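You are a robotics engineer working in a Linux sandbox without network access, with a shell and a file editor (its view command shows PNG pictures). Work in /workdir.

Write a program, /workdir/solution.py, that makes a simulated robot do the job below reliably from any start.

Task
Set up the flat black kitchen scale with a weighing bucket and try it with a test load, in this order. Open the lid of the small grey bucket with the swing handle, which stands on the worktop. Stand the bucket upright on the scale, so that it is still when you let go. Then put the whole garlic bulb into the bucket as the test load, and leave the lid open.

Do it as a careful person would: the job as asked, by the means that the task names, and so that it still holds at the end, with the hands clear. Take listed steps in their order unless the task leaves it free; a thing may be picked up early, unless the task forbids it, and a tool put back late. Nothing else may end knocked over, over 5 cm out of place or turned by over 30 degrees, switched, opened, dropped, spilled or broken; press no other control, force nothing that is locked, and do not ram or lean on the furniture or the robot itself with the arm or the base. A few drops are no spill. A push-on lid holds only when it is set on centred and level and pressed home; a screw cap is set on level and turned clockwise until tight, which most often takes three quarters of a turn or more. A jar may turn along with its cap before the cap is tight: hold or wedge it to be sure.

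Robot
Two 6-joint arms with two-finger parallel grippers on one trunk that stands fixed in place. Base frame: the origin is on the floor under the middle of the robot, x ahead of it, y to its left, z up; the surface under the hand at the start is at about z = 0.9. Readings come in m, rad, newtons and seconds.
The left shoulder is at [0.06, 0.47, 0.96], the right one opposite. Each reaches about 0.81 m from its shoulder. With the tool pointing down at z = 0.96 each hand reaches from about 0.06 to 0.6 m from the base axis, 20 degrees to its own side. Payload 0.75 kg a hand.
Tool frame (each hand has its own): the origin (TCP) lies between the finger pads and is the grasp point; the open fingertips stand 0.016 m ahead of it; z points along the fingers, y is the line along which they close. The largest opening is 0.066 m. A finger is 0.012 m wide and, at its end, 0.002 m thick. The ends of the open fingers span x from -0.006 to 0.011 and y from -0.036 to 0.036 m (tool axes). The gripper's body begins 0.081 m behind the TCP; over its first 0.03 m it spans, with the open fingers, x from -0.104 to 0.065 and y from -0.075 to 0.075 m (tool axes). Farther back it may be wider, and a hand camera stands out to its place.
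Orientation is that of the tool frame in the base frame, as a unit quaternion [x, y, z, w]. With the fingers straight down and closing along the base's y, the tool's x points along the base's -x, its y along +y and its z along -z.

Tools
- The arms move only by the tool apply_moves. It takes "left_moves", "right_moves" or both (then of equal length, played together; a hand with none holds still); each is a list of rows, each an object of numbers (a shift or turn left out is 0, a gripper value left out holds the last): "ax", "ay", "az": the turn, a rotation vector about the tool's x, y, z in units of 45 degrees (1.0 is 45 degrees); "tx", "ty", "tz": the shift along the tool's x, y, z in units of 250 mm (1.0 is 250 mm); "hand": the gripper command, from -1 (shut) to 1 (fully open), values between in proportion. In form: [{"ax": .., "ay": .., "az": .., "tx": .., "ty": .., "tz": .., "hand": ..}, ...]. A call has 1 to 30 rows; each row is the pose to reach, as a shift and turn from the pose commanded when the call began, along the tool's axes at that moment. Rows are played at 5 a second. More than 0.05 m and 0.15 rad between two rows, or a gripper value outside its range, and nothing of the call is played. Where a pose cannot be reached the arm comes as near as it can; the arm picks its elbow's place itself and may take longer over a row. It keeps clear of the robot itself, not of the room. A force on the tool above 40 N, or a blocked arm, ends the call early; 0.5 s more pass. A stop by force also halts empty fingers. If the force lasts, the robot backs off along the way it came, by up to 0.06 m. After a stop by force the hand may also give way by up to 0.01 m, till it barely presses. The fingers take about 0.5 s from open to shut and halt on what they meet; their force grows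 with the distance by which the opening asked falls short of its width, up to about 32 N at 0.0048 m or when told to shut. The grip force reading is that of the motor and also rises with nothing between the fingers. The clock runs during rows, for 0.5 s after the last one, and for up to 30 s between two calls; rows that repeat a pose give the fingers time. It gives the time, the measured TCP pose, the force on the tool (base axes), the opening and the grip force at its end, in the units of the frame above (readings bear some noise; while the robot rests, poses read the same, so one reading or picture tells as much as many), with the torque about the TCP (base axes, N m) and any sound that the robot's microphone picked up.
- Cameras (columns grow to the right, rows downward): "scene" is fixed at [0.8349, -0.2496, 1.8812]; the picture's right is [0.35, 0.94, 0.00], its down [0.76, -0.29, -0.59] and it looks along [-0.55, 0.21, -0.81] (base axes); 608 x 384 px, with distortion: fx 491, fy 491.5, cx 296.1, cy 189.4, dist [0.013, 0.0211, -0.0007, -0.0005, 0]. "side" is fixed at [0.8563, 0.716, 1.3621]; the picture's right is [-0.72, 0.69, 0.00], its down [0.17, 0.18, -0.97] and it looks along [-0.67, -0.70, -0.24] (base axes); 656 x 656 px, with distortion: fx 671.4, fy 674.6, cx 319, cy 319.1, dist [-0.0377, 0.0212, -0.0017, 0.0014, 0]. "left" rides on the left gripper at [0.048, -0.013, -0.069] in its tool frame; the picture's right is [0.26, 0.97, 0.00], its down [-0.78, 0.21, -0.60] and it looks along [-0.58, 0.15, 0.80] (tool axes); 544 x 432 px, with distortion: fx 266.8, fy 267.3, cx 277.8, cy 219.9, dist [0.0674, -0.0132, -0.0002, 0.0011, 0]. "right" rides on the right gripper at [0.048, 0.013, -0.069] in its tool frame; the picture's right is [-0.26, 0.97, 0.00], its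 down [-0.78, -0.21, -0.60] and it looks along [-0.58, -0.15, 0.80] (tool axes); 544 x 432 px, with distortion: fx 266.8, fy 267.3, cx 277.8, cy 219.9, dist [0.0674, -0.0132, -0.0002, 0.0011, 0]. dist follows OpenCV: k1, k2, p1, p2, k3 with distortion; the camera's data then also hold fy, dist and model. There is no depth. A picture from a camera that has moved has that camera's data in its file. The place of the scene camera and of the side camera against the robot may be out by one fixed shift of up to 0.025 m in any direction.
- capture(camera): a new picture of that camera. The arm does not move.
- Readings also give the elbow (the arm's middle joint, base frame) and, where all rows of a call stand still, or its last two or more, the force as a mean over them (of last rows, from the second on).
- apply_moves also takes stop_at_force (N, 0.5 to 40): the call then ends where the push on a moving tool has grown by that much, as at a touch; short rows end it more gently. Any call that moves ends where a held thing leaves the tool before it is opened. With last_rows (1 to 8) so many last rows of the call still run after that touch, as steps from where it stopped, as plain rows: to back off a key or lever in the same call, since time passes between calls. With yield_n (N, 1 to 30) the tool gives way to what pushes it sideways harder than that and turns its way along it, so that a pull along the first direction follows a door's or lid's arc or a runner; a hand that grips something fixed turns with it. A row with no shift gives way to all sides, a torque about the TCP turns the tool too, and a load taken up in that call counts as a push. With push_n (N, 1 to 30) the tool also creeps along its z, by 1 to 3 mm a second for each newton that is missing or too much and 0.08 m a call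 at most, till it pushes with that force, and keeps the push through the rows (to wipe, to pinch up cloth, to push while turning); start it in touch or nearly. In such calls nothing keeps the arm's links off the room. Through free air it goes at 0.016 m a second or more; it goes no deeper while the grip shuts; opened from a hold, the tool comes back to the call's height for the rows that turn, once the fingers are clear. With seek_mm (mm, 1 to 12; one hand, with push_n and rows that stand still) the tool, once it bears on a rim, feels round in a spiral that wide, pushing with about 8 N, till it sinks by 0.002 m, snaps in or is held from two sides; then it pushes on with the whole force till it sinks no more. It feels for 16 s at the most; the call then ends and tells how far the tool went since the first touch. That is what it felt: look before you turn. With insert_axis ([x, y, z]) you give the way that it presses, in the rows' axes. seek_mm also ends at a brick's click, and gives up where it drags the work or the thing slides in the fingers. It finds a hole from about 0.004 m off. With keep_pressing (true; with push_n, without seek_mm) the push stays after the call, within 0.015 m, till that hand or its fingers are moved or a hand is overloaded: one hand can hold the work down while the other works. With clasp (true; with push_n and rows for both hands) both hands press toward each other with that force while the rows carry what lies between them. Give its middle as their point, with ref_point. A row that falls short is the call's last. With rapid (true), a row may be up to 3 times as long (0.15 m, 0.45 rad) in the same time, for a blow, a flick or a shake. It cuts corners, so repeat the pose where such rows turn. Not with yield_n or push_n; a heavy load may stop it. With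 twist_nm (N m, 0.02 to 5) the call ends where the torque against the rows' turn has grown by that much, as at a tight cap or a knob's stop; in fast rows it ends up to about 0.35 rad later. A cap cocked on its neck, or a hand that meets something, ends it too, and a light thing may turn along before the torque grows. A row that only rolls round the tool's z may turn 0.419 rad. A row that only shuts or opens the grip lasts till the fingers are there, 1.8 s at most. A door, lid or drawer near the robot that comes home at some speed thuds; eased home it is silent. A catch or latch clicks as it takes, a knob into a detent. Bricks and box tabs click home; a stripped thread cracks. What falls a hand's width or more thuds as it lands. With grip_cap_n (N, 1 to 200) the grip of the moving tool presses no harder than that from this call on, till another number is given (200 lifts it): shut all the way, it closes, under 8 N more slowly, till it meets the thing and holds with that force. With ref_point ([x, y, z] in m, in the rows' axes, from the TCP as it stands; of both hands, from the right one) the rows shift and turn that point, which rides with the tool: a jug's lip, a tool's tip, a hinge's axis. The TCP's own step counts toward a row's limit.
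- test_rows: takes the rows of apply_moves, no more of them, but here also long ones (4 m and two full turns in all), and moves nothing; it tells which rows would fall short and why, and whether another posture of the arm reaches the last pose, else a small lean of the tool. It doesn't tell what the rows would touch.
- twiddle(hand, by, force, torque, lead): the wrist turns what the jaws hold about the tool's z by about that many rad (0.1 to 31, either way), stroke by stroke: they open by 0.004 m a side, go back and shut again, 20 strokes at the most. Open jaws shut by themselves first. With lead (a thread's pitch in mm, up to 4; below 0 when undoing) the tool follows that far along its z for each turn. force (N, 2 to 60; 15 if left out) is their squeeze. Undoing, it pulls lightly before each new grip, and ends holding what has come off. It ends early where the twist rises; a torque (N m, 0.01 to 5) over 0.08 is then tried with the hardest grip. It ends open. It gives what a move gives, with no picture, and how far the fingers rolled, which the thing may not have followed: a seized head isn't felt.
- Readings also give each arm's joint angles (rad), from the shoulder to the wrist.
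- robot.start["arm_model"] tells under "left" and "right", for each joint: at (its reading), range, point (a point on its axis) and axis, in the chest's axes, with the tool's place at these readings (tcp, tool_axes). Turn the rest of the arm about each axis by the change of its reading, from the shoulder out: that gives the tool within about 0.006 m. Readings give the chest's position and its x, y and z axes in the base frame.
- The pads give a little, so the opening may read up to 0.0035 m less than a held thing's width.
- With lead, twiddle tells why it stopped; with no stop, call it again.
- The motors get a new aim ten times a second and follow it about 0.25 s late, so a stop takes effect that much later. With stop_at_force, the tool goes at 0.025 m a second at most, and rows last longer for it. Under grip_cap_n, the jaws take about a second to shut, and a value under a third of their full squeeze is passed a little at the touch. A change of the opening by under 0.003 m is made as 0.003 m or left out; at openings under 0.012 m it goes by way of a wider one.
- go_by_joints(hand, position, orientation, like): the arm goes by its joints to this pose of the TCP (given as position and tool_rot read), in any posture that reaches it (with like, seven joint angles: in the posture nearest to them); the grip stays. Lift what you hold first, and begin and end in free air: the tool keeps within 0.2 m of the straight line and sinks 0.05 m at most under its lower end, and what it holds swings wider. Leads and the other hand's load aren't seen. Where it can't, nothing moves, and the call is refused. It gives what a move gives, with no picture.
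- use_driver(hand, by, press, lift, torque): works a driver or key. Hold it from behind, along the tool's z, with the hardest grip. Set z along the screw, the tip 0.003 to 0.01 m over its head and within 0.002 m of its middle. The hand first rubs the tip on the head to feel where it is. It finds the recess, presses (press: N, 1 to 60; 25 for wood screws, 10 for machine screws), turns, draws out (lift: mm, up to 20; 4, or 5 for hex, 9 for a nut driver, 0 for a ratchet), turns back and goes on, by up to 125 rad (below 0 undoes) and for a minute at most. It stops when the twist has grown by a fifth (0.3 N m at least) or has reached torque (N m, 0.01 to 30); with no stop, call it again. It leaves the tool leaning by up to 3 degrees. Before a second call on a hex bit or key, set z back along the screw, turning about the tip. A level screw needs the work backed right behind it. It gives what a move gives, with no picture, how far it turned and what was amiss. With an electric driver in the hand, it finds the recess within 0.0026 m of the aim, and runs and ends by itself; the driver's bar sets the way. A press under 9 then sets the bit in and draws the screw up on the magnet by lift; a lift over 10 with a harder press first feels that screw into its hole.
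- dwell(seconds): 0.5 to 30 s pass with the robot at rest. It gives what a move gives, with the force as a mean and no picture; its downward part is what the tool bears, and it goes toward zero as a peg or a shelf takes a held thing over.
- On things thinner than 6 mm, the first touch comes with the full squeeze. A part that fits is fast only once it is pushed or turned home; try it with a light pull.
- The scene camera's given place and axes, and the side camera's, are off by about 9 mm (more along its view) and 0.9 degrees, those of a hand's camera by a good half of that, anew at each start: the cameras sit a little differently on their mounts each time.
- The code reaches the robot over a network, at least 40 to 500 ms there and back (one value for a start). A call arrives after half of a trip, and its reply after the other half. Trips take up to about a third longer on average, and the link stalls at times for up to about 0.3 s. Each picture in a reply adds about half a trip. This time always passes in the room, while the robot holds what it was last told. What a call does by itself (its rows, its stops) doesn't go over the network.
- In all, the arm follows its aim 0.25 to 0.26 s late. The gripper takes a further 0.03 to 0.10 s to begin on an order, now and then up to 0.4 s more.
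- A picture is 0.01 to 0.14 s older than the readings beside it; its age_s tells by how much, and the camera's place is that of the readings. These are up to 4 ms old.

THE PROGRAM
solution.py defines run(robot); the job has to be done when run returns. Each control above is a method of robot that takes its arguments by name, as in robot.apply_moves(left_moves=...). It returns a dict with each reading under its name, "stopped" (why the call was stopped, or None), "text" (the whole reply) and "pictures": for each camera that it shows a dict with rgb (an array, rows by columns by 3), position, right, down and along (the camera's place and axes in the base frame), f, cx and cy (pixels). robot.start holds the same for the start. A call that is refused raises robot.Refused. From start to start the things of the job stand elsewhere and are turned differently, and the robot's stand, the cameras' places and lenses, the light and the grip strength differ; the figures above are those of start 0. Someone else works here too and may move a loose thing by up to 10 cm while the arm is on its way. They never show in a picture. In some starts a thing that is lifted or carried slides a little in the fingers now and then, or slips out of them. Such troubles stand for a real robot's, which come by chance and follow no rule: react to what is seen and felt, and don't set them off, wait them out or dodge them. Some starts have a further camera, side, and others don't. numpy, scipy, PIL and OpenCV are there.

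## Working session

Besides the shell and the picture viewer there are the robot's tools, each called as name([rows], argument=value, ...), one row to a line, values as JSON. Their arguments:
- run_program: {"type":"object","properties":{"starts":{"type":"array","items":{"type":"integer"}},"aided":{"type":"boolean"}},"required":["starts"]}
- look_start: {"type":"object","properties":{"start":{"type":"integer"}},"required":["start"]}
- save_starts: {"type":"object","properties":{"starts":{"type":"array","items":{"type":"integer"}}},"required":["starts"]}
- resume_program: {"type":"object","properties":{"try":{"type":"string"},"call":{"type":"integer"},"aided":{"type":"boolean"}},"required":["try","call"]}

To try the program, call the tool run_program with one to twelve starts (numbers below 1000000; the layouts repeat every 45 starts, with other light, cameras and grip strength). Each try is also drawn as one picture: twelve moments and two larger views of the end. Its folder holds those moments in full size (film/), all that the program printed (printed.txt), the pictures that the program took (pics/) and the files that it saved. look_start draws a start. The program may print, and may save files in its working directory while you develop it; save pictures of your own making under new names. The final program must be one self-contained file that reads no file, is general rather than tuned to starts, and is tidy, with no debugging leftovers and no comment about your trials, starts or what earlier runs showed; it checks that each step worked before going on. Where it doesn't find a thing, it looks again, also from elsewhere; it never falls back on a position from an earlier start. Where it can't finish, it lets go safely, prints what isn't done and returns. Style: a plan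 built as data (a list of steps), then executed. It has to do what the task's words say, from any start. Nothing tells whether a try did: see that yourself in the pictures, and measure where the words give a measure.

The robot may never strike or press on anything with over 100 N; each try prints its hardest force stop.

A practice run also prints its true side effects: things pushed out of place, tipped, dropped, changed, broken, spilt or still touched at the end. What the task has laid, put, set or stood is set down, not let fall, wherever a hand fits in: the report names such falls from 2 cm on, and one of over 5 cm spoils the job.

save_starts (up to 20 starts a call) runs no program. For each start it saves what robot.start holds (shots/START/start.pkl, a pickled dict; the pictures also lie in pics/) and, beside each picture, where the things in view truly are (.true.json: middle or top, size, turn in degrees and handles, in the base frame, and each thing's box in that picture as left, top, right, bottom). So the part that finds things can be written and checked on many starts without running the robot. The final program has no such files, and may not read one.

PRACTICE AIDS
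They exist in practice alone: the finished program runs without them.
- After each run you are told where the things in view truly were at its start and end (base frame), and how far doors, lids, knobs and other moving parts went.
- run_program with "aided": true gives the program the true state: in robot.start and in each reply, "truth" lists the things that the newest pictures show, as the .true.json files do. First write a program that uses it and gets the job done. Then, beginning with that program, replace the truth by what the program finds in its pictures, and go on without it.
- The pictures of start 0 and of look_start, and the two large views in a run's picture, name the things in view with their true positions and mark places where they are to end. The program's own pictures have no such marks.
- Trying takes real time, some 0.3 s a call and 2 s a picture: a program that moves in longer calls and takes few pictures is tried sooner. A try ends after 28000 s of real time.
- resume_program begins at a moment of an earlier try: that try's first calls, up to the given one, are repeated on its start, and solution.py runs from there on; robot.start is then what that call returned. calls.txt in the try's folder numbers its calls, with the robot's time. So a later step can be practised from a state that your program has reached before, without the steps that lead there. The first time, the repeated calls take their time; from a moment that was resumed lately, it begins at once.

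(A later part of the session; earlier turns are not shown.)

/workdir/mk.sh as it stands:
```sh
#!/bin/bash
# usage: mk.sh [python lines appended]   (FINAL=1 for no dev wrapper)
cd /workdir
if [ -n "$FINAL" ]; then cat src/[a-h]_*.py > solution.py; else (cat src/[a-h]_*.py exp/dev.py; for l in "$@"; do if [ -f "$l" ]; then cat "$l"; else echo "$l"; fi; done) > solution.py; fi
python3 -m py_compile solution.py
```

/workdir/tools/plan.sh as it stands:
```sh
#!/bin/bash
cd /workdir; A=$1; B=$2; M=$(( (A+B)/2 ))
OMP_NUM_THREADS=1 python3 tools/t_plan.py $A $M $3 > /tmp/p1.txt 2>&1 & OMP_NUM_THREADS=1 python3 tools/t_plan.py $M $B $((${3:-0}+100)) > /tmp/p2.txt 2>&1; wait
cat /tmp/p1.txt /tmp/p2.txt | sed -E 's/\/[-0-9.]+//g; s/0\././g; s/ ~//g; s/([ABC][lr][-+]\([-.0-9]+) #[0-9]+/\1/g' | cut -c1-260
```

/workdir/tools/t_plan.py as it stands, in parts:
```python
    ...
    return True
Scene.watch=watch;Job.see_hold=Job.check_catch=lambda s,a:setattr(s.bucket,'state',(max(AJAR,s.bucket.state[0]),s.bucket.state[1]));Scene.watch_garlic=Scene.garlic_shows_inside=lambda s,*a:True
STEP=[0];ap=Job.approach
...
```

```bash
cd /workdir && sed -i 's/Scene.watch_garlic=Scene.garlic_shows_inside=lambda s,\*a:True/Scene.watch_garlic=Scene.pale_patch=lambda s,*a:True/' tools/t_plan.py && ./tools/plan.sh 0 35 | grep -v "^$" | tail -40; tools/lg.sh runs/026_start26
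```

```text
0 OK tab95 Er+(.13) ->-.08,-.18,149 Ar+(.28) Bl+(.33) Cr+(.31) Efl-(.05) ->-.08,-.18,104 Dr+(.26 e1.26) ->.00,-.00,105 F(.26) G(.15 z.185) Pl.28 11s
1 OK tab90 Er-(-.17) ->-.11,-.25,165 ->-.11,-.25,165 Ar+(.32) Bl+(.33) Cr-(.14) Efl-(-.15) ->-.11,-.25,-104 Dl+(.22 e1.17) ->-.00,.00,-75 F(.23) G(-.05 z.224) Pl.01 11s
2 OK tab-108 Ar+(.32) Br+(.33) Cr+(.35) Efr+(-.08) ->-.11,-.22,-120 Dl+(.23 e1.13) ->.00,-.00,-105 F(.25) G(.06 z.211) Pl.24 7s
3 OK tab-119 Ar+(.31) Br+(.33) Cr+(.35) Dl+(.07 e.95) ->.00,.00,-105 F(.24) G(.07 z.198) Pl.22 2s
4 OK tab84 Er-(.02) ->.05,-.25,165 Ar+(.32) Br+(.33) Cr+(.32) Efr-(-.06) ->.05,-.25,89 Dr+(.26 e1.26) ->.00,.00,105 F(.26) G(.15 z.185) Pl.28 11s
5 OK tab75 Er-(.10) ->-.01,-.25,149 Ar+(.32) Br+(.33) Cr+(.35) Dr+(.09 e.97) ->.00,-.00,134 F(.26) G(.04 z.211) Pl.10 5s
6 OK tab-89 Ar+(.32) Br+(.33) Cr+(.35) Dl+(.27 e1.14) ->.00,.00,-89 F(.27) G(.12 z.185) Pl.35 4s
7 OK tab-86 Ar+(.30) Br+(.33) Cr+(.32) Dl+(.28 e1.18) ->.00,-.00,-89 F(.24) G(.16 z.172) Pl.35 5s
8 OK tab-129 Al+(.31) Br+(.29) Cr+(.29) Dl+(.23 e1.20) ->.00,.00,-90 F(.27) G(.12 z.185) Pl.35 4s
9 OK tab66 Al+(.32) Bl+(.33) Cl+(.26) Efl-(.08) ->-.11,-.22,14 Dl+(.28 e1.21) ->.00,-.00,30 F(.27) G(.12 z.185) Pl.35 8s
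10 OK tab-168 Al+(.32) Br+(.33) Cr+(.35) Efl-(.05) ->-.11,-.22,-119 Dl-(.24 e1.58) ->.00,-.00,-90 F(.25) G(.12 z.185) Pl.33 9s
11 OK tab66 Al+(.32) Bl+(.29) Cl+(.26) Efl-(.11) ->-.05,-.18,44 Dl-(.27 e1.24) ->.00,.00,75 F(.25) G(.17 z.172) Pl.35 10s
12 OK tab168 Ar+(.32) Bl+(.33) Cr+(.33) Efr+(-.05) ->-.08,-.18,-150 Dl+(.25 e1.20) ->.00,-.00,-134 F(.26) G(.14 z.185) Pl.32 9s
13 OK tab-153 Ar+(.30) Br+(.33) Cr+(.32) Dl+(.19 e1.18) ->.00,-.00,-134 F(.26) G(.14 z.185) Pl.32 4s
14 OK tab108 Er+(.20) ->-.08,-.18,105 Ar+(.32) Bl+(.33) Cl+(.26) Efl-(.04) ->-.08,-.18,44 Dl-(.26 e1.20) ->.00,-.00,74 F(.25) G(.14 z.185) Pl.32 13s
15 OK tab104 Er-(.10) ->-.11,-.25,180 Ar+(.32) Br+(.33) Cr+(.32) Efl-(-.06) ->-.11,-.25,-105 Dl-(.23 e1.12) ->.00,-.00,-90 F(.25) G(.06 z.211) Pl.17 9s
16 OK tab-39 Er-(.19) ->-.08,-.18,-90 Ar+(.32) Br+(.33) Cr+(.32) Dl+(.21 e1.09) ->-.00,.00,-90 F(.26) G(.06 z.211) Pl.24 6s
17 OK tab-74 Ar+(.32) Br+(.33) Cr+(.32) Efr-(.09) ->-.11,-.25,-105 Dl+(.27 e1.13) ->-.00,-.00,-90 F(.24) G(.12 z.185) Pl.35 8s
18 OK tab107 Er+(.17) ->-.11,-.18,165 Ar+(.33) Bl+(.33) Cr+(.31) Efl-(-.56) ->-.11,-.18,-119 Dl+(.06 e.94) ->-.00,-.00,-105 F(.25) G(.02 z.224) Pl.03 8s
19 OK tab-70 Ar+(.32) Br+(.25) Cr+(.24) Efr+(.00) ->.02,-.18,-105 Dl+(.26 e1.16) ->.00,-.00,-90 F(.26) G(.12 z.185) Pl.35 9s
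20 OK tab-174 Ar+(.32) Br+(.33) Cr+(.35) Efr+(-.12) ->-.11,-.22,-120 Dl+(.24 e1.23) ->.00,-.00,-90 F(.26) G(.07 z.211) Pl.30 8s
21 OK tab-83 Ar+(.32) Br+(.30) Cr+(.32) Efr+(-.87) ->-.05,-.22,-30 ->-.05,-.22,-30 Dr+(-.03 e.90) ->-.00,.00,14 F(.26) G(-.13 z.224) Pl-.10 8s
22 OK tab7 El-(.04) ->-.08,-.18,-75 Ar+(.32) Br+(.33) Cr+(.35) Efr-(-.01) ->-.08,-.18,-105 Dl+(.23 e1.13) ->-.00,-.00,-105 F(.26) G(.06 z.211) Pl.24 10s
23 OK tab-71 Ar+(.32) Br+(.32) Cr+(.32) Efr-(.04) ->-.11,-.18,-105 Dl+(.26 e1.22) ->-.00,-.00,-90 F(.24) G(.06 z.211) Pl.24 6s
24 OK tab-141 Al+(.28) Br+(.33) Cr+(.31) Dl-(.11 e1.03) ->.00,.00,-135 F(.20) G(.13 z.185) Pl.32 3s
25 OK tab-105 El+(.33) ->-.05,-.25,-90 Ar+(.32) Br+(.33) Cr+(.32) Dl+(.25 e1.22) ->.00,-.00,-75 F(.26) G(.12 z.185) Pl.35 9s
26 OK tab149 Ar+(.32) Bl+(.33) Cr+(.31) Efr-(-1.19) ->-.11,-.18,-120 ->-.11,-.18,-120 Dl+(-.05 e.96) ->.00,-.00,-104 F(.25) G(-.01 z.224) Pl-.01 7s
27 OK tab-165 Al+(.32) Br+(.33) Cr+(.35) Efl-(.06) ->-.11,-.22,-120 Dl-(.24 e1.58) ->.00,-.00,-90 F(.25) G(.12 z.185) Pl.33 9s
28 OK tab173 Ar+(.32) Bl+(.33) Cr+(.33) Efl+(.05) ->-.11,-.18,-150 Dl+(.26 e1.22) ->.00,-.00,-135 F(.26) G(.14 z.185) Pl.32 10s
29 OK tab-85 Ar+(.28) Br+(.17) Cr+(.24) Efr-(-.21) ->.05,-.25,-29 Dr+(.26 e1.25) ->.00,.00,14 F(.26) G(-.00 z.224) Pl.02 4s
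30 OK tab148 Ar+(.32) Br+(.33) Cr+(.35) Dr+(.08 e.96) ->.00,.00,135 F(.26) G(.06 z.211) Pr.25 1s
31 OK tab-97 Ar+(.32) Br+(.33) Cr+(.32) Efr+(-.86) ->-.11,-.18,-105 ->-.11,-.18,-105 Dl+(-.04 e1.00) ->.00,.00,-105 F(.25) G(-.01 z.224) Pl-.01 7s
32 OK tab127 Ar+(.31) Bl+(.33) Cr+(.23) Efl-(-.07) ->-.11,-.22,44 Dl+(.26 e1.13) ->-.00,-.00,59 F(.26) G(.14 z.185) Pl.33 10s
33 OK tab160 Ar+(.32) Bl+(.33) Cr+(.23) Efl-(.04) ->-.08,-.22,-134 Dl-(.16 e1.12) ->.00,-.00,-135 F(.25) G(.13 z.185) Pl.32 9s
34 OK tab-95 Ar+(.32) Br+(.29) Cr+(.26) Efr-(-.13) ->.05,-.25,-30 Dr+(.26 e1.25) ->.00,-.00,15 F(.25) G(-.00 z.224) Pl.02 4s
== 026_start26; FIND#2 [#10 b right NO .46/222 0.0] F23 ERR 7mm 0°; SWING#36 r+#16(.32) F15 ERR 7mm 0°; PRY#48 r+#8(.33) F9 ERR 8mm 0°; LIFT#64 r+#12(.32) F23 ERR 8mm 0°; DRAG2#76 r-#45(-1.14) F17 ERR 6mm 0°; DRAG2#92 ERR 6mm 0°; DRAG2#92 l+#27(-.81) F22 ERR 6mm 0°; CARRY#109 l+#12(-.05) F27 ERR 5mm 1°; GARLIC#134 {empty} {#137 peek 0.23} {#157 heard thud} F32 ERR 5mm 1°; CHECK#158 {#161 peek 0.53} F29 ERR 7mm 1°
```

```bash
cd /workdir && ./tools/plan.sh 35 95 7 | grep -v "^$" > /tmp/dist.txt; grep -c OK /tmp/dist.txt; grep -E "FAIL|!|P\?" /tmp/dist.txt; ./mk.sh "PEEK_FIRST=True" && echo built
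```

```text
60
built
```

run_program(starts=[1,47,48,49,50,51,52,53,54,55,56,57], aided=true)

```text
start 1: the program ran to its end; ended at 402 s after 166 calls; force stops 0; side effects: none; picture: runs/027_start1/film.png
truly, at the start (base frame, m): food waste caddy lid middle [0.509, -0.068, 1.065], turned to -0.0 degrees (shut 0.0, open 108.0); food waste caddy middle [0.509, -0.069, 0.979], turned -180.0 degrees; kitchen scale pan top [0.662, 0.205, 0.918], turned -90.0 degrees; garlic bulb middle [0.695, 0.434, 0.926], turned -95.0 degrees; dish brush middle [0.528, -0.45, 0.92], turned -90.0 degrees; food waste caddy handle middle [0.509, -0.144, 1.025], turned to -94.0 degrees (shut -94.0, open 94.0); tea towel middle [0.526, -0.75, 0.903], its own corners [[0.412, -0.917, 0.901], [0.417, -0.915, 0.903], [0.416, -0.908, 0.904], [0.416, -0.904, 0.906]], 27% lying open
truly, at the end (base frame, m): food waste caddy lid middle [0.638, 0.302, 1.144], turned to 108.0 degrees (shut 0.0, open 108.0); food waste caddy middle [0.665, 0.208, 0.997], turned 16.0 degrees; kitchen scale pan top [0.662, 0.205, 0.918], turned -90.0 degrees; garlic bulb middle [0.659, 0.221, 0.94], turned 119.0 degrees; dish brush middle [0.528, -0.45, 0.92], turned -90.0 degrees; tea towel middle [0.526, -0.75, 0.903], its own corners [[0.412, -0.917, 0.901], [0.417, -0.915, 0.903], [0.416, -0.908, 0.904], [0.416, -0.904, 0.906]], 27% lying open
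truly, parts that move: food waste caddy lid turns from 0 (shut) to 108 (open) degrees: -0 at the start, -0 to 108 on the way, 108 at the end; food waste caddy handle turns from -94 (shut) to 94 (open) degrees: -94 at the start, -94 to 94 on the way, 94 at the end; kitchen scale tare button slides from 0 (shut) to 2 (open) mm: -0 at the start, -0 to -0 on the way, -0 at the end; top kitchen unit drawer slides from 0 (shut) to 643 (open) mm: 0 at the start, 0 to 0 on the way, 0 at the end; kettle switch turns from 0 (shut) to 14 (open) degrees: 0 at the start, 0 to 0 on the way, 0 at the end; kettle lid turns from 0 (shut) to 82 (open) degrees: -0 at the start, -0 to -0 on the way, -0 at the end; tap lever turns from 0 (shut) to 40 (open) degrees: 0 at the start, 0 to 0 on the way, 0 at the end; tap spout turns from 0 (shut) to 60 (open) degrees: 0 at the start, 0 to 0 on the way, 0 at the end
END calls 166 pics 54 clock 402 cpu 89

start 47: the program ran to its end; ended at 314 s after 148 calls; force stops 0; side effects: none; picture: runs/027_start47/film.png
truly, at the start (base frame, m): food waste caddy lid middle [0.539, -0.187, 1.065], turned to -0.0 degrees (shut 0.0, open 108.0); food waste caddy middle [0.539, -0.186, 0.979], turned -18.0 degrees; kitchen scale pan top [0.512, 0.055, 0.918], turned -90.0 degrees; garlic bulb middle [0.397, 0.193, 0.926], turned 136.0 degrees; dish brush middle [0.378, -0.6, 0.92], turned -90.0 degrees; green bean middle [0.556, -0.482, 0.929], turned 22.0 degrees; green bean middle [0.536, -0.507, 0.908], turned 88.0 degrees; green bean middle [0.547, -0.513, 0.908], turned -92.0 degrees; green bean middle [0.561, -0.523, 0.924], turned -152.0 degrees; green bean middle [0.579, -0.499, 0.933], turned 24.0 degrees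; baby corn middle [0.57, -0.378, 0.925], turned 19.0 degrees; baby corn middle [0.541, -0.361, 0.911], turned -85.0 degrees; green bean middle [0.565, -0.507, 0.915], turned 126.0 degrees; green bean middle [0.56, -0.504, 0.908], turned 97.0 degrees; baby corn middle [0.578, -0.394, 0.922], turned 12.0 degrees; green bean middle [0.573, -0.543, 0.921], turned 16.0 degrees
truly, at the end (base frame, m): food waste caddy lid middle [0.538, 0.153, 1.144], turned to 108.0 degrees (shut 0.0, open 108.0); food waste caddy middle [0.513, 0.059, 0.997], turned -15.0 degrees; kitchen scale pan top [0.512, 0.055, 0.918], turned -90.0 degrees; garlic bulb middle [0.544, 0.062, 0.95], turned 154.0 degrees; dish brush middle [0.378, -0.6, 0.92], turned -90.0 degrees; green bean middle [0.556, -0.482, 0.929], turned 22.0 degrees; green bean middle [0.536, -0.507, 0.908], turned 88.0 degrees; green bean middle [0.547, -0.513, 0.908], turned -92.0 degrees; green bean middle [0.561, -0.523, 0.924], turned -152.0 degrees; green bean middle [0.579, -0.499, 0.933], turned 24.0 degrees; baby corn middle [0.57, -0.378, 0.925], turned 19.0 degrees; baby corn middle [0.541, -0.361, 0.911], turned -85.0 degrees; green bean middle [0.565, -0.507, 0.915], turned 126.0 degrees; green bean middle [0.56, -0.504, 0.908], turned 97.0 degrees; baby corn middle [0.578, -0.394, 0.922], turned 12.0 degrees; green bean middle [0.573, -0.543, 0.921], turned 16.0 degrees
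truly, parts that move: food waste caddy lid turns from 0 (shut) to 108 (open) degrees: -0 at the start, -0 to 108 on the way, 108 at the end; food waste caddy handle turns from -94 (shut) to 94 (open) degrees: -94 at the start, -94 to 94 on the way, 94 at the end; kitchen scale tare button slides from 0 (shut) to 2 (open) mm: -0 at the start, -0 to -0 on the way, -0 at the end; top kitchen unit drawer slides from 0 (shut) to 643 (open) mm: 0 at the start, 0 to 0 on the way, 0 at the end; kettle switch turns from 0 (shut) to 14 (open) degrees: 0 at the start, 0 to 0 on the way, 0 at the end; kettle lid turns from 0 (shut) to 82 (open) degrees: -0 at the start, -0 to -0 on the way, -0 at the end
END calls 148 pics 50 clock 314 cpu 86

start 48: the program ran to its end; ended at 323 s after 149 calls; force stops 0; side effects: none; picture: runs/027_start48/film.png
truly, at the start (base frame, m): food waste caddy lid middle [0.44, -0.166, 1.065], turned to -0.0 degrees (shut 0.0, open 108.0); food waste caddy middle [0.441, -0.165, 0.979], turned -29.0 degrees; kitchen scale pan top [0.562, 0.105, 0.918], turned -90.0 degrees; garlic bulb middle [0.622, 0.325, 0.926], turned 159.0 degrees; dish brush middle [0.428, -0.55, 0.92], turned -90.0 degrees; green bean middle [0.586, -0.457, 0.908], turned 88.0 degrees; green bean middle [0.606, -0.432, 0.929], turned 22.0 degrees; green bean middle [0.597, -0.463, 0.908], turned -92.0 degrees; green bean middle [0.611, -0.473, 0.924], turned -152.0 degrees; green bean middle [0.629, -0.449, 0.933], turned 24.0 degrees; green bean middle [0.623, -0.493, 0.921], turned 16.0 degrees; green bean middle [0.623, -0.501, 0.92], turned 18.0 degrees; green bean middle [0.61, -0.454, 0.908], turned 97.0 degrees; green bean middle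 [0.615, -0.457, 0.915], turned 126.0 degrees; green bean middle [0.63, -0.482, 0.93], turned -139.0 degrees; green bean middle [0.631, -0.483, 0.922], turned 12.0 degrees
truly, at the end (base frame, m): food waste caddy lid middle [0.563, 0.204, 1.144], turned to 108.0 degrees (shut 0.0, open 108.0); food waste caddy middle [0.563, 0.107, 0.997], turned 0.0 degrees; kitchen scale pan top [0.562, 0.105, 0.918], turned -90.0 degrees; garlic bulb middle [0.547, 0.134, 0.948], turned 77.0 degrees; dish brush middle [0.428, -0.55, 0.92], turned -90.0 degrees; green bean middle [0.586, -0.457, 0.908], turned 88.0 degrees; green bean middle [0.606, -0.432, 0.929], turned 22.0 degrees; green bean middle [0.597, -0.463, 0.908], turned -92.0 degrees; green bean middle [0.611, -0.473, 0.924], turned -152.0 degrees; green bean middle [0.629, -0.449, 0.933], turned 24.0 degrees; green bean middle [0.623, -0.493, 0.921], turned 16.0 degrees; green bean middle [0.623, -0.501, 0.92], turned 18.0 degrees; green bean middle [0.61, -0.454, 0.908], turned 97.0 degrees; green bean middle [0.615, -0.457, 0.915], turned 126.0 degrees; green bean middle [0.63, -0.482, 0.93], turned -139.0 degrees; green bean middle [0.631, -0.483, 0.922], turned 12.0 degrees
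truly, parts that move: food waste caddy lid turns from 0 (shut) to 108 (open) degrees: -0 at the start, -0 to 108 on the way, 108 at the end; food waste caddy handle turns from -94 (shut) to 94 (open) degrees: -94 at the start, -94 to 94 on the way, 94 at the end; kitchen scale tare button slides from 0 (shut) to 2 (open) mm: -0 at the start, -0 to -0 on the way, -0 at the end; top kitchen unit drawer slides from 0 (shut) to 643 (open) mm: 0 at the start, 0 to 0 on the way, 0 at the end; kettle lid turns from 0 (shut) to 82 (open) degrees: -0 at the start, -0 to -0 on the way, -0 at the end; kettle switch turns from 0 (shut) to 14 (open) degrees: 0 at the start, 0 to 0 on the way, 0 at the end; tap lever turns from 0 (shut) to 40 (open) degrees: 0 at the start, 0 to 0 on the way, 0 at the end
END calls 149 pics 50 clock 323 cpu 82

start 49: the program ran to its end; ended at 399 s after 168 calls; force stops 0; side effects: none; picture: runs/027_start49/film.png
truly, at the start (base frame, m): food waste caddy lid middle [0.602, -0.179, 1.065], turned to -0.0 degrees (shut 0.0, open 108.0); food waste caddy middle [0.602, -0.18, 0.979], turned 174.0 degrees; kitchen scale pan top [0.512, 0.055, 0.918], turned -90.0 degrees; garlic bulb middle [0.316, 0.274, 0.926], turned 38.0 degrees; dish brush middle [0.378, -0.6, 0.92], turned -90.0 degrees; green bean middle [0.556, -0.482, 0.929], turned 22.0 degrees; green bean middle [0.536, -0.507, 0.908], turned 88.0 degrees; green bean middle [0.547, -0.513, 0.908], turned -92.0 degrees; green bean middle [0.561, -0.523, 0.924], turned -152.0 degrees; green bean middle [0.579, -0.499, 0.933], turned 24.0 degrees; baby corn middle [0.57, -0.378, 0.925], turned 19.0 degrees; green bean middle [0.565, -0.507, 0.915],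 turned 126.0 degrees; green bean middle [0.56, -0.504, 0.908], turned 97.0 degrees; baby corn middle [0.541, -0.361, 0.911], turned -85.0 degrees; green bean middle [0.573, -0.543, 0.921], turned 16.0 degrees; green bean middle [0.58, -0.532, 0.93], turned -139.0 degrees
truly, at the end (base frame, m): food waste caddy lid middle [0.54, -0.041, 1.144], turned to 108.0 degrees (shut 0.0, open 108.0); food waste caddy middle [0.515, 0.054, 0.997], turned -165.0 degrees; kitchen scale pan top [0.512, 0.055, 0.918], turned -90.0 degrees; garlic bulb middle [0.478, 0.044, 0.938], turned 38.0 degrees; dish brush middle [0.378, -0.6, 0.92], turned -90.0 degrees; green bean middle [0.556, -0.482, 0.929], turned 22.0 degrees; green bean middle [0.536, -0.507, 0.908], turned 88.0 degrees; green bean middle [0.547, -0.513, 0.908], turned -92.0 degrees; green bean middle [0.561, -0.523, 0.924], turned -152.0 degrees; green bean middle [0.579, -0.499, 0.933], turned 24.0 degrees; baby corn middle [0.57, -0.378, 0.925], turned 19.0 degrees; green bean middle [0.565, -0.507, 0.915], turned 126.0 degrees; green bean middle [0.56, -0.504, 0.908], turned 97.0 degrees; baby corn middle [0.541, -0.361, 0.911], turned -85.0 degrees; green bean middle [0.573, -0.543, 0.921], turned 16.0 degrees; green bean middle [0.58, -0.532, 0.93], turned -139.0 degrees
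truly, parts that move: food waste caddy lid turns from 0 (shut) to 108 (open) degrees: -0 at the start, -0 to 108 on the way, 108 at the end; food waste caddy handle turns from -94 (shut) to 94 (open) degrees: -94 at the start, -94 to 94 on the way, 94 at the end; kitchen scale tare button slides from 0 (shut) to 2 (open) mm: -0 at the start, -0 to -0 on the way, -0 at the end; kettle lid turns from 0 (shut) to 82 (open) degrees: -0 at the start, -0 to -0 on the way, -0 at the end; kettle switch turns from 0 (shut) to 14 (open) degrees: 0 at the start, 0 to 0 on the way, 0 at the end; top kitchen unit drawer slides from 0 (shut) to 643 (open) mm: 0 at the start, 0 to 0 on the way, 0 at the end
END calls 168 pics 53 clock 399 cpu 87

start 50: the program ran to its end; ended at 580 s after 248 calls; force stops 0; side effects: none; picture: runs/027_start50/film.png
truly, at the start (base frame, m): food waste caddy lid middle [0.605, -0.186, 1.065], turned to -0.0 degrees (shut 0.0, open 108.0); food waste caddy middle [0.605, -0.187, 0.979], turned 166.0 degrees; kitchen scale pan top [0.562, 0.005, 0.918], turned -90.0 degrees; garlic bulb middle [0.492, 0.289, 0.926], turned -119.0 degrees; dish brush middle [0.428, -0.65, 0.92], turned -90.0 degrees; food waste caddy handle middle [0.586, -0.259, 1.025], turned to -94.0 degrees (shut -94.0, open 94.0); green bean middle [0.606, -0.532, 0.929], turned 22.0 degrees; baby corn middle [0.591, -0.411, 0.911], turned -85.0 degrees; green bean middle [0.586, -0.557, 0.908], turned 88.0 degrees; baby corn middle [0.62, -0.428, 0.925], turned 19.0 degrees; baby corn middle [0.604, -0.408, 0.917], turned -84.0 degrees; green bean middle [0.597, -0.563, 0.908], turned -92.0 degrees; baby corn middle [0.628, -0.444, 0.922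], turned 12.0 degrees; green bean middle [0.611, -0.573, 0.924], turned -152.0 degrees; green bean middle [0.629, -0.549, 0.933], turned 24.0 degrees; baby corn middle [0.617, -0.394, 0.91], turned -62.0 degrees
truly, at the end (base frame, m): food waste caddy lid middle [0.44, -0.272, 1.126], turned to 108.0 degrees (shut 0.0, open 108.0); food waste caddy middle [0.443, -0.174, 0.979], turned 178.0 degrees; kitchen scale pan top [0.562, 0.012, 0.918], turned -87.0 degrees; garlic bulb middle [0.54, 0.052, 0.934], turned -10.0 degrees; food waste caddy handle middle [0.444, -0.1, 1.025], turned to 94.0 degrees (shut -94.0, open 94.0); kitchen scale tare button middle [0.461, -0.048, 0.919], slid to -0.0 (shut 0.0, open 0.002)
truly, parts that move: food waste caddy lid turns from 0 (shut) to 108 (open) degrees: -0 at the start, -0 to 108 on the way, 108 at the end; food waste caddy handle turns from -94 (shut) to 94 (open) degrees: -94 at the start, -94 to 94 on the way, 94 at the end; kitchen scale tare button slides from 0 (shut) to 2 (open) mm: -0 at the start, -0 to -0 on the way, -0 at the end; top kitchen unit drawer slides from 0 (shut) to 643 (open) mm: 0 at the start, 0 to 0 on the way, 0 at the end; kettle lid turns from 0 (shut) to 82 (open) degrees: -0 at the start, -0 to -0 on the way, -0 at the end; kettle switch turns from 0 (shut) to 14 (open) degrees: 0 at the start, 0 to 0 on the way, 0 at the end
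END calls 248 pics 69 clock 580 cpu 125

start 51: the program ran to its end; ended at 267 s after 111 calls; force stops 0; side effects: none; picture: runs/027_start51/film.png
truly, at the start (base frame, m): food waste caddy lid middle [0.385, -0.059, 1.065], turned to -0.0 degrees (shut 0.0, open 108.0); food waste caddy middle [0.385, -0.058, 0.979], turned 1.0 degrees; kitchen scale pan top [0.512, 0.155, 0.918], turned -90.0 degrees; garlic bulb middle [0.525, 0.395, 0.926], turned 40.0 degrees; dish brush middle [0.378, -0.5, 0.92], turned -90.0 degrees; green bean middle [0.536, -0.407, 0.908], turned 88.0 degrees; green bean middle [0.561, -0.423, 0.924], turned -152.0 degrees; green bean middle [0.556, -0.382, 0.929], turned 22.0 degrees; green bean middle [0.547, -0.413, 0.908], turned -92.0 degrees; green bean middle [0.573, -0.451, 0.92], turned 18.0 degrees; green bean middle [0.573, -0.443, 0.921], turned 16.0 degrees; green bean middle [0.579, -0.399, 0.933], turned 24.0 degrees; green bean middle [0.58, -0.432, 0.93], turned -139.0 degrees; green bean middle [0.565, -0.407, 0.915], turned 126.0 degrees; green bean middle [0.581, -0.433, 0.922], turned 12.0 degrees; green bean middle [0.56, -0.404, 0.908], turned 97.0 degrees
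truly, at the end (base frame, m): food waste caddy lid middle [0.515, 0.256, 1.144], turned to 108.0 degrees (shut 0.0, open 108.0); food waste caddy middle [0.515, 0.158, 0.997], turned 0.0 degrees; kitchen scale pan top [0.512, 0.155, 0.918], turned -90.0 degrees; garlic bulb middle [0.525, 0.395, 0.926], turned 40.0 degrees; dish brush middle [0.378, -0.5, 0.92], turned -90.0 degrees; green bean middle [0.536, -0.407, 0.908], turned 88.0 degrees; green bean middle [0.561, -0.423, 0.924], turned -152.0 degrees; green bean middle [0.556, -0.382, 0.929], turned 22.0 degrees; green bean middle [0.547, -0.413, 0.908], turned -92.0 degrees; green bean middle [0.573, -0.451, 0.92], turned 18.0 degrees; green bean middle [0.573, -0.443, 0.921], turned 16.0 degrees; green bean middle [0.579, -0.399, 0.933], turned 24.0 degrees; green bean middle [0.58, -0.432, 0.93], turned -139.0 degrees; green bean middle [0.565, -0.407, 0.915], turned 126.0 degrees; green bean middle [0.581, -0.433, 0.922], turned 12.0 degrees; green bean middle [0.56, -0.404, 0.908], turned 97.0 degrees
truly, parts that move: food waste caddy lid turns from 0 (shut) to 108 (open) degrees: -0 at the start, -0 to 108 on the way, 108 at the end; food waste caddy handle turns from -94 (shut) to 94 (open) degrees: -94 at the start, -94 to 94 on the way, 94 at the end; kitchen scale tare button slides from 0 (shut) to 2 (open) mm: -0 at the start, -0 to -0 on the way, -0 at the end; top kitchen unit drawer slides from 0 (shut) to 643 (open) mm: 0 at the start, 0 to 0 on the way, 0 at the end
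END calls 111 pics 40 clock 267 cpu 81

start 52: the program ran to its end; ended at 313 s after 134 calls; force stops 0; side effects: none; picture: runs/027_start52/film.png
truly, at the start (base frame, m): food waste caddy lid middle [0.368, -0.049, 1.065], turned to -0.0 degrees (shut 0.0, open 108.0); food waste caddy middle [0.368, -0.048, 0.979], turned 4.0 degrees; kitchen scale pan top [0.512, 0.255, 0.918], turned -90.0 degrees; garlic bulb middle [0.559, 0.493, 0.926], turned -153.0 degrees; dish brush middle [0.378, -0.4, 0.92], turned -90.0 degrees; tea towel middle [0.376, -0.7, 0.903], its own corners [[0.262, -0.867, 0.901], [0.267, -0.865, 0.903], [0.266, -0.858, 0.904], [0.266, -0.854, 0.906]], 27% lying open; kitchen scale tare button middle [0.408, 0.2, 0.919], slid to -0.0 (shut 0.0, open 0.002); green bean middle [0.573, -0.351, 0.92], turned 18.0 degrees; kitchen scale middle [0.494, 0.255, 0.909], turned -90.0 degrees; carrot slice middle [0.599, -0.512, 0.925], turned 104.0 degrees; green bean middle [0.573, -0.343, 0.921], turned 16.0 degrees; carrot slice middle [0.599, -0.511, 0.92], turned 102.0 degrees; green bean middle [0.58, -0.332, 0.93], turned -139.0 degrees; green bean middle [0.556, -0.282, 0.929], turned 22.0 degrees; green bean middle [0.565, -0.307, 0.915], turned 126.0 degrees; green bean middle [0.579, -0.299, 0.933], turned 24.0 degrees
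truly, at the end (base frame, m): food waste caddy lid middle [0.513, 0.355, 1.144], turned to 108.0 degrees (shut 0.0, open 108.0); food waste caddy middle [0.514, 0.257, 0.997], turned 1.0 degrees; kitchen scale pan top [0.512, 0.255, 0.918], turned -90.0 degrees; garlic bulb middle [0.546, 0.271, 0.948], turned -98.0 degrees; dish brush middle [0.378, -0.4, 0.92], turned -90.0 degrees; tea towel middle [0.376, -0.7, 0.903], its own corners [[0.262, -0.867, 0.901], [0.267, -0.865, 0.903], [0.266, -0.858, 0.904], [0.266, -0.854, 0.906]], 27% lying open; carrot end middle [0.481, 0.269, 0.928], turned -92.0 degrees; food waste caddy handle middle [0.515, 0.183, 1.043], turned to 94.0 degrees (shut -94.0, open 94.0); kitchen scale tare button middle [0.408, 0.2, 0.919], slid to -0.0 (shut 0.0, open 0.002); green bean middle [0.573, -0.351, 0.92], turned 18.0 degrees; kitchen scale middle [0.494, 0.255, 0.909], turned -90.0 degrees; carrot slice middle [0.599, -0.512, 0.925], turned 104.0 degrees; green bean middle [0.573, -0.343, 0.921], turned 16.0 degrees; carrot slice middle [0.599, -0.511, 0.92], turned 102.0 degrees; green bean middle [0.58, -0.332, 0.93], turned -139.0 degrees; green bean middle [0.556, -0.282, 0.929], turned 22.0 degrees
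truly, parts that move: food waste caddy lid turns from 0 (shut) to 108 (open) degrees: -0 at the start, -0 to 108 on the way, 108 at the end; kitchen scale tare button slides from 0 (shut) to 2 (open) mm: -0 at the start, -0 to -0 on the way, -0 at the end; food waste caddy handle turns from -94 (shut) to 94 (open) degrees: -94 at the start, -94 to 94 on the way, 94 at the end; top kitchen unit drawer slides from 0 (shut) to 643 (open) mm: 0 at the start, 0 to 0 on the way, 0 at the end; kettle switch turns from 0 (shut) to 14 (open) degrees: 0 at the start, 0 to 0 on the way, 0 at the end; tap lever turns from 0 (shut) to 40 (open) degrees: 0 at the start, 0 to 0 on the way, 0 at the end; kettle lid turns from 0 (shut) to 82 (open) degrees: -0 at the start, -0 to -0 on the way, -0 at the end
END calls 134 pics 46 clock 313 cpu 77

start 53: the program ran to its end; ended at 290 s after 131 calls; force stops 0; side effects: none; picture: runs/027_start53/film.png
truly, at the start (base frame, m): food waste caddy lid middle [0.361, -0.068, 1.065], turned to -0.0 degrees (shut 0.0, open 108.0); food waste caddy middle [0.362, -0.067, 0.979], turned -39.0 degrees; kitchen scale pan top [0.512, 0.155, 0.918], turned -90.0 degrees; garlic bulb middle [0.38, 0.297, 0.926], turned -136.0 degrees; dish brush middle [0.378, -0.5, 0.92], turned -90.0 degrees; green bean middle [0.536, -0.407, 0.908], turned 88.0 degrees; green bean middle [0.561, -0.423, 0.924], turned -152.0 degrees; green bean middle [0.556, -0.382, 0.929], turned 22.0 degrees; green bean middle [0.547, -0.413, 0.908], turned -92.0 degrees; green bean middle [0.573, -0.451, 0.92], turned 18.0 degrees; green bean middle [0.573, -0.443, 0.921], turned 16.0 degrees; green bean middle [0.579, -0.399, 0.933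], turned 24.0 degrees; green bean middle [0.58, -0.432, 0.93], turned -139.0 degrees; green bean middle [0.565, -0.407, 0.915], turned 126.0 degrees; green bean middle [0.581, -0.433, 0.922], turned 12.0 degrees; green bean middle [0.56, -0.404, 0.908], turned 97.0 degrees
truly, at the end (base frame, m): food waste caddy lid middle [0.582, 0.221, 1.144], turned to 108.0 degrees (shut 0.0, open 108.0); food waste caddy middle [0.513, 0.152, 0.997], turned -45.0 degrees; kitchen scale pan top [0.512, 0.155, 0.918], turned -90.0 degrees; garlic bulb middle [0.528, 0.135, 0.948], turned -138.0 degrees; dish brush middle [0.378, -0.5, 0.92], turned -90.0 degrees; green bean middle [0.536, -0.407, 0.908], turned 88.0 degrees; green bean middle [0.561, -0.423, 0.924], turned -152.0 degrees; green bean middle [0.556, -0.382, 0.929], turned 22.0 degrees; green bean middle [0.547, -0.413, 0.908], turned -92.0 degrees; green bean middle [0.573, -0.451, 0.92], turned 18.0 degrees; green bean middle [0.573, -0.443, 0.921], turned 16.0 degrees; green bean middle [0.579, -0.399, 0.933], turned 24.0 degrees; green bean middle [0.58, -0.432, 0.93], turned -139.0 degrees; green bean middle [0.565, -0.407, 0.915], turned 126.0 degrees; green bean middle [0.581, -0.433, 0.922], turned 12.0 degrees; green bean middle [0.56, -0.404, 0.908], turned 97.0 degrees
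truly, parts that move: food waste caddy lid turns from 0 (shut) to 108 (open) degrees: -0 at the start, -0 to 108 on the way, 108 at the end; food waste caddy handle turns from -94 (shut) to 94 (open) degrees: -94 at the start, -94 to 94 on the way, 94 at the end; kitchen scale tare button slides from 0 (shut) to 2 (open) mm: -0 at the start, -0 to -0 on the way, -0 at the end; top kitchen unit drawer slides from 0 (shut) to 643 (open) mm: 0 at the start, 0 to 0 on the way, 0 at the end; kettle switch turns from 0 (shut) to 14 (open) degrees: 0 at the start, 0 to 0 on the way, 0 at the end; kettle lid turns from 0 (shut) to 82 (open) degrees: -0 at the start, -0 to -0 on the way, -0 at the end
END calls 131 pics 46 clock 290 cpu 77

start 54: the program ran to its end; ended at 325 s after 141 calls; force stops 0; side effects: none; picture: runs/027_start54/film.png
truly, at the start (base frame, m): food waste caddy lid middle [0.441, -0.016, 1.065], turned to -0.0 degrees (shut 0.0, open 108.0); food waste caddy middle [0.44, -0.017, 0.979], turned 157.0 degrees; kitchen scale pan top [0.562, 0.205, 0.918], turned -90.0 degrees; garlic bulb middle [0.364, 0.3, 0.926], turned 153.0 degrees; dish brush middle [0.428, -0.45, 0.92], turned -90.0 degrees; green bean middle [0.586, -0.357, 0.908], turned 88.0 degrees; tea towel middle [0.426, -0.75, 0.903], its own corners [[0.312, -0.917, 0.901], [0.317, -0.915, 0.903], [0.316, -0.908, 0.904], [0.316, -0.904, 0.906]], 27% lying open; green bean middle [0.611, -0.373, 0.924], turned -152.0 degrees; green bean middle [0.623, -0.401, 0.92], turned 18.0 degrees; green bean middle [0.597, -0.363, 0.908], turned -92.0 degrees; green bean middle [0.623, -0.393, 0.921], turned 16.0 degrees; green bean middle [0.606, -0.332,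 0.929], turned 22.0 degrees; green bean middle [0.622, -0.425, 0.908], turned 175.0 degrees; green bean middle [0.63, -0.382, 0.93], turned -139.0 degrees; green bean middle [0.631, -0.383, 0.922], turned 12.0 degrees; green bean middle [0.61, -0.354, 0.908], turned 97.0 degrees
truly, at the end (base frame, m): food waste caddy lid middle [0.537, 0.109, 1.144], turned to 108.0 degrees (shut 0.0, open 108.0); food waste caddy middle [0.563, 0.203, 0.997], turned 165.0 degrees; kitchen scale pan top [0.562, 0.205, 0.918], turned -90.0 degrees; garlic bulb middle [0.592, 0.203, 0.948], turned -160.0 degrees; dish brush middle [0.428, -0.45, 0.92], turned -90.0 degrees; food waste caddy handle middle [0.582, 0.276, 1.043], turned to 94.0 degrees (shut -94.0, open 94.0); green bean middle [0.586, -0.357, 0.908], turned 88.0 degrees; tea towel middle [0.426, -0.75, 0.903], its own corners [[0.312, -0.917, 0.901], [0.317, -0.915, 0.903], [0.316, -0.908, 0.904], [0.316, -0.904, 0.906]], 27% lying open; green bean middle [0.611, -0.373, 0.924], turned -152.0 degrees; green bean middle [0.623, -0.401, 0.92], turned 18.0 degrees; green bean middle [0.597, -0.363, 0.908], turned -92.0 degrees; green bean middle [0.623, -0.393, 0.921], turned 16.0 degrees; green bean middle [0.606, -0.332, 0.929], turned 22.0 degrees; green bean middle [0.622, -0.425, 0.908], turned 175.0 degrees; green bean middle [0.63, -0.382, 0.93], turned -139.0 degrees; carrot end middle [0.517, 0.2, 0.927], turned 74.0 degrees
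truly, parts that move: food waste caddy lid turns from 0 (shut) to 108 (open) degrees: -0 at the start, -0 to 108 on the way, 108 at the end; kitchen scale tare button slides from 0 (shut) to 2 (open) mm: -0 at the start, -0 to -0 on the way, -0 at the end; food waste caddy handle turns from -94 (shut) to 94 (open) degrees: -94 at the start, -94 to 94 on the way, 94 at the end; top kitchen unit drawer slides from 0 (shut) to 643 (open) mm: 0 at the start, 0 to 0 on the way, 0 at the end; kettle lid turns from 0 (shut) to 82 (open) degrees: -0 at the start, -0 to -0 on the way, -0 at the end
END calls 141 pics 49 clock 324 cpu 89

start 55: the program ran to its end; ended at 316 s after 145 calls; force stops 0; side effects: none; picture: runs/027_start55/film.png
truly, at the start (base frame, m): food waste caddy lid middle [0.471, -0.053, 1.065], turned to -0.0 degrees (shut 0.0, open 108.0); food waste caddy middle [0.472, -0.053, 0.979], turned -78.0 degrees; kitchen scale pan top [0.512, 0.155, 0.918], turned -90.0 degrees; garlic bulb middle [0.456, 0.331, 0.926], turned -177.0 degrees; dish brush middle [0.378, -0.5, 0.92], turned -90.0 degrees; green bean middle [0.536, -0.407, 0.908], turned 88.0 degrees; green bean middle [0.561, -0.423, 0.924], turned -152.0 degrees; green bean middle [0.556, -0.382, 0.929], turned 22.0 degrees; green bean middle [0.547, -0.413, 0.908], turned -92.0 degrees; green bean middle [0.573, -0.451, 0.92], turned 18.0 degrees; green bean middle [0.573, -0.443, 0.921], turned 16.0 degrees; green bean middle [0.579, -0.399, 0.933], turned 24.0 degrees; green bean middle [0.58, -0.432, 0.93], turned -139.0 degrees; green bean middle [0.565, -0.407, 0.915], turned 126.0 degrees; green bean middle [0.581, -0.433, 0.922], turned 12.0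 degrees; green bean middle [0.56, -0.404, 0.908], turned 97.0 degrees
truly, at the end (base frame, m): food waste caddy lid middle [0.582, 0.224, 1.144], turned to 108.0 degrees (shut 0.0, open 108.0); food waste caddy middle [0.513, 0.155, 0.997], turned -45.0 degrees; kitchen scale pan top [0.512, 0.155, 0.918], turned -90.0 degrees; garlic bulb middle [0.539, 0.161, 0.951], turned 143.0 degrees; dish brush middle [0.378, -0.5, 0.92], turned -90.0 degrees; green bean middle [0.536, -0.407, 0.908], turned 88.0 degrees; green bean middle [0.561, -0.423, 0.924], turned -152.0 degrees; green bean middle [0.556, -0.382, 0.929], turned 22.0 degrees; green bean middle [0.547, -0.413, 0.908], turned -92.0 degrees; green bean middle [0.573, -0.451, 0.92], turned 18.0 degrees; green bean middle [0.573, -0.443, 0.921], turned 16.0 degrees; green bean middle [0.579, -0.399, 0.933], turned 24.0 degrees; green bean middle [0.58, -0.432, 0.93], turned -139.0 degrees; green bean middle [0.565, -0.407, 0.915], turned 126.0 degrees; green bean middle [0.56, -0.404, 0.908], turned 97.0 degrees; green bean middle [0.581, -0.433, 0.922], turned 12.0 degrees
truly, parts that move: food waste caddy lid turns from 0 (shut) to 108 (open) degrees: -0 at the start, -0 to 108 on the way, 108 at the end; food waste caddy handle turns from -94 (shut) to 94 (open) degrees: -94 at the start, -94 to 94 on the way, 94 at the end; kitchen scale tare button slides from 0 (shut) to 2 (open) mm: -0 at the start, -0 to -0 on the way, -0 at the end; top kitchen unit drawer slides from 0 (shut) to 643 (open) mm: 0 at the start, 0 to 0 on the way, 0 at the end; kettle switch turns from 0 (shut) to 14 (open) degrees: 0 at the start, 0 to 0 on the way, 0 at the end; kettle lid turns from 0 (shut) to 82 (open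) degrees: -0 at the start, -0 to -0 on the way, -0 at the end
END calls 145 pics 49 clock 316 cpu 88

start 56: the program ran to its end; ended at 336 s after 145 calls; force stops 0; side effects: none; picture: runs/027_start56/film.png
truly, at the start (base frame, m): food waste caddy lid middle [0.466, 0.011, 1.065], turned to -0.0 degrees (shut 0.0, open 108.0); food waste caddy middle [0.465, 0.01, 0.979], turned 157.0 degrees; kitchen scale pan top [0.512, 0.205, 0.918], turned -90.0 degrees; garlic bulb middle [0.432, 0.386, 0.926], turned 134.0 degrees; dish brush middle [0.378, -0.45, 0.92], turned -90.0 degrees; green bean middle [0.536, -0.357, 0.908], turned 88.0 degrees; green bean middle [0.561, -0.373, 0.924], turned -152.0 degrees; green bean middle [0.573, -0.401, 0.92], turned 18.0 degrees; green bean middle [0.573, -0.393, 0.921], turned 16.0 degrees; green bean middle [0.547, -0.363, 0.908], turned -92.0 degrees; green bean middle [0.556, -0.332, 0.929], turned 22.0 degrees; green bean middle [0.58, -0.382, 0.93], turned -139.0 degrees; green bean middle [0.572, -0.425, 0.908], turned 175.0 degrees; green bean middle [0.581, -0.383, 0.922], turned 12.0 degrees; green bean middle [0.579, -0.349, 0.933], turned 24.0 degrees; green bean middle [0.565, -0.357, 0.915], turned 126.0 degrees
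truly, at the end (base frame, m): food waste caddy lid middle [0.487, 0.108, 1.144], turned to 108.0 degrees (shut 0.0, open 108.0); food waste caddy middle [0.513, 0.202, 0.997], turned 165.0 degrees; kitchen scale pan top [0.512, 0.205, 0.918], turned -90.0 degrees; garlic bulb middle [0.519, 0.215, 0.951], turned 104.0 degrees; dish brush middle [0.378, -0.45, 0.92], turned -90.0 degrees; food waste caddy handle middle [0.532, 0.274, 1.043], turned to 94.0 degrees (shut -94.0, open 94.0); green bean middle [0.536, -0.357, 0.908], turned 88.0 degrees; green bean middle [0.561, -0.373, 0.924], turned -152.0 degrees; green bean middle [0.573, -0.401, 0.92], turned 18.0 degrees; green bean middle [0.573, -0.393, 0.921], turned 16.0 degrees; green bean middle [0.547, -0.363, 0.908], turned -92.0 degrees; green bean middle [0.556, -0.332, 0.929], turned 22.0 degrees; carrot end middle [0.482, 0.239, 0.927], turned 155.0 degrees; green bean middle [0.58, -0.382, 0.93], turned -139.0 degrees; green bean middle [0.572, -0.425, 0.908], turned 175.0 degrees; green bean middle [0.581, -0.383, 0.922], turned 12.0 degrees
truly, parts that move: food waste caddy lid turns from 0 (shut) to 108 (open) degrees: -0 at the start, -0 to 108 on the way, 108 at the end; kitchen scale tare button slides from 0 (shut) to 2 (open) mm: -0 at the start, -0 to -0 on the way, -0 at the end; food waste caddy handle turns from -94 (shut) to 94 (open) degrees: -94 at the start, -94 to 94 on the way, 94 at the end; kettle switch turns from 0 (shut) to 14 (open) degrees: 0 at the start, 0 to 0 on the way, 0 at the end; kettle lid turns from 0 (shut) to 82 (open) degrees: -0 at the start, -0 to -0 on the way, -0 at the end; top kitchen unit drawer slides from 0 (shut) to 643 (open) mm: 0 at the start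, 0 to 0 on the way, 0 at the end
END calls 145 pics 50 clock 336 cpu 86

start 57: the program ran to its end; ended at 581 s after 285 calls; force stops 0; side effects: none; picture: runs/027_start57/film.png
truly, at the start (base frame, m): food waste caddy lid middle [0.433, -0.116, 1.065], turned to -0.0 degrees (shut 0.0, open 108.0); food waste caddy middle [0.434, -0.116, 0.979], turned -102.0 degrees; kitchen scale pan top [0.562, 0.205, 0.918], turned -90.0 degrees; garlic bulb middle [0.375, 0.374, 0.926], turned 96.0 degrees; dish brush middle [0.428, -0.45, 0.92], turned -90.0 degrees; green bean middle [0.586, -0.357, 0.908], turned 88.0 degrees; tea towel middle [0.426, -0.75, 0.903], its own corners [[0.312, -0.917, 0.901], [0.317, -0.915, 0.903], [0.316, -0.908, 0.904], [0.316, -0.904, 0.906]], 27% lying open; green bean middle [0.611, -0.373, 0.924], turned -152.0 degrees; green bean middle [0.623, -0.401, 0.92], turned 18.0 degrees; green bean middle [0.597, -0.363, 0.908], turned -92.0 degrees; green bean middle [0.623, -0.393, 0.921], turned 16.0 degrees; green bean middle [0.606, -0.332, 0.929], turned 22.0 degrees; green bean middle [0.622, -0.425, 0.908], turned 175.0 degrees; green bean middle [0.63, -0.382, 0.93], turned -139.0 degrees; green bean middle [0.631, -0.383, 0.922], turned 12.0 degrees; green bean middle [0.61, -0.354, 0.908], turned 97.0 degrees
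truly, at the end (base frame, m): food waste caddy lid middle [0.628, 0.272, 1.144], turned to 108.0 degrees (shut 0.0, open 108.0); food waste caddy middle [0.559, 0.203, 0.997], turned -45.0 degrees; kitchen scale pan top [0.562, 0.205, 0.918], turned -90.0 degrees; garlic bulb middle [0.566, 0.196, 0.948], turned 46.0 degrees; dish brush middle [0.428, -0.45, 0.92], turned -90.0 degrees; food waste caddy handle middle [0.506, 0.15, 1.043], turned to 94.0 degrees (shut -94.0, open 94.0); green bean middle [0.586, -0.357, 0.908], turned 88.0 degrees; tea towel middle [0.426, -0.75, 0.903], its own corners [[0.312, -0.917, 0.901], [0.317, -0.915, 0.903], [0.316, -0.908, 0.904], [0.316, -0.904, 0.906]], 27% lying open; green bean middle [0.611, -0.373, 0.924], turned -152.0 degrees; green bean middle [0.623, -0.401, 0.92], turned 18.0 degrees; green bean middle [0.597, -0.363, 0.908], turned -92.0 degrees; green bean middle [0.623, -0.393, 0.921], turned 16.0 degrees; green bean middle [0.606, -0.332, 0.929], turned 22.0 degrees; green bean middle [0.622, -0.425, 0.908], turned 175.0 degrees; green bean middle [0.63, -0.382, 0.93], turned -139.0 degrees; green bean middle [0.631, -0.383, 0.922], turned 12.0 degrees
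truly, parts that move: food waste caddy lid turns from 0 (shut) to 108 (open) degrees: -0 at the start, -0 to 108 on the way, 108 at the end; food waste caddy handle turns from -94 (shut) to 94 (open) degrees: -94 at the start, -94 to 94 on the way, 94 at the end; kitchen scale tare button slides from 0 (shut) to 2 (open) mm: -0 at the start, -0 to -0 on the way, -0 at the end; top kitchen unit drawer slides from 0 (shut) to 643 (open) mm: 0 at the start, 0 to 0 on the way, 0 at the end; kettle switch turns from 0 (shut) to 14 (open) degrees: 0 at the start, 0 to 0 on the way, 0 at the end; kettle lid turns from 0 (shut) to 82 (open) degrees: -0 at the start, -0 to -0 on the way, -0 at the end
END calls 285 pics 67 clock 581 cpu 98
```

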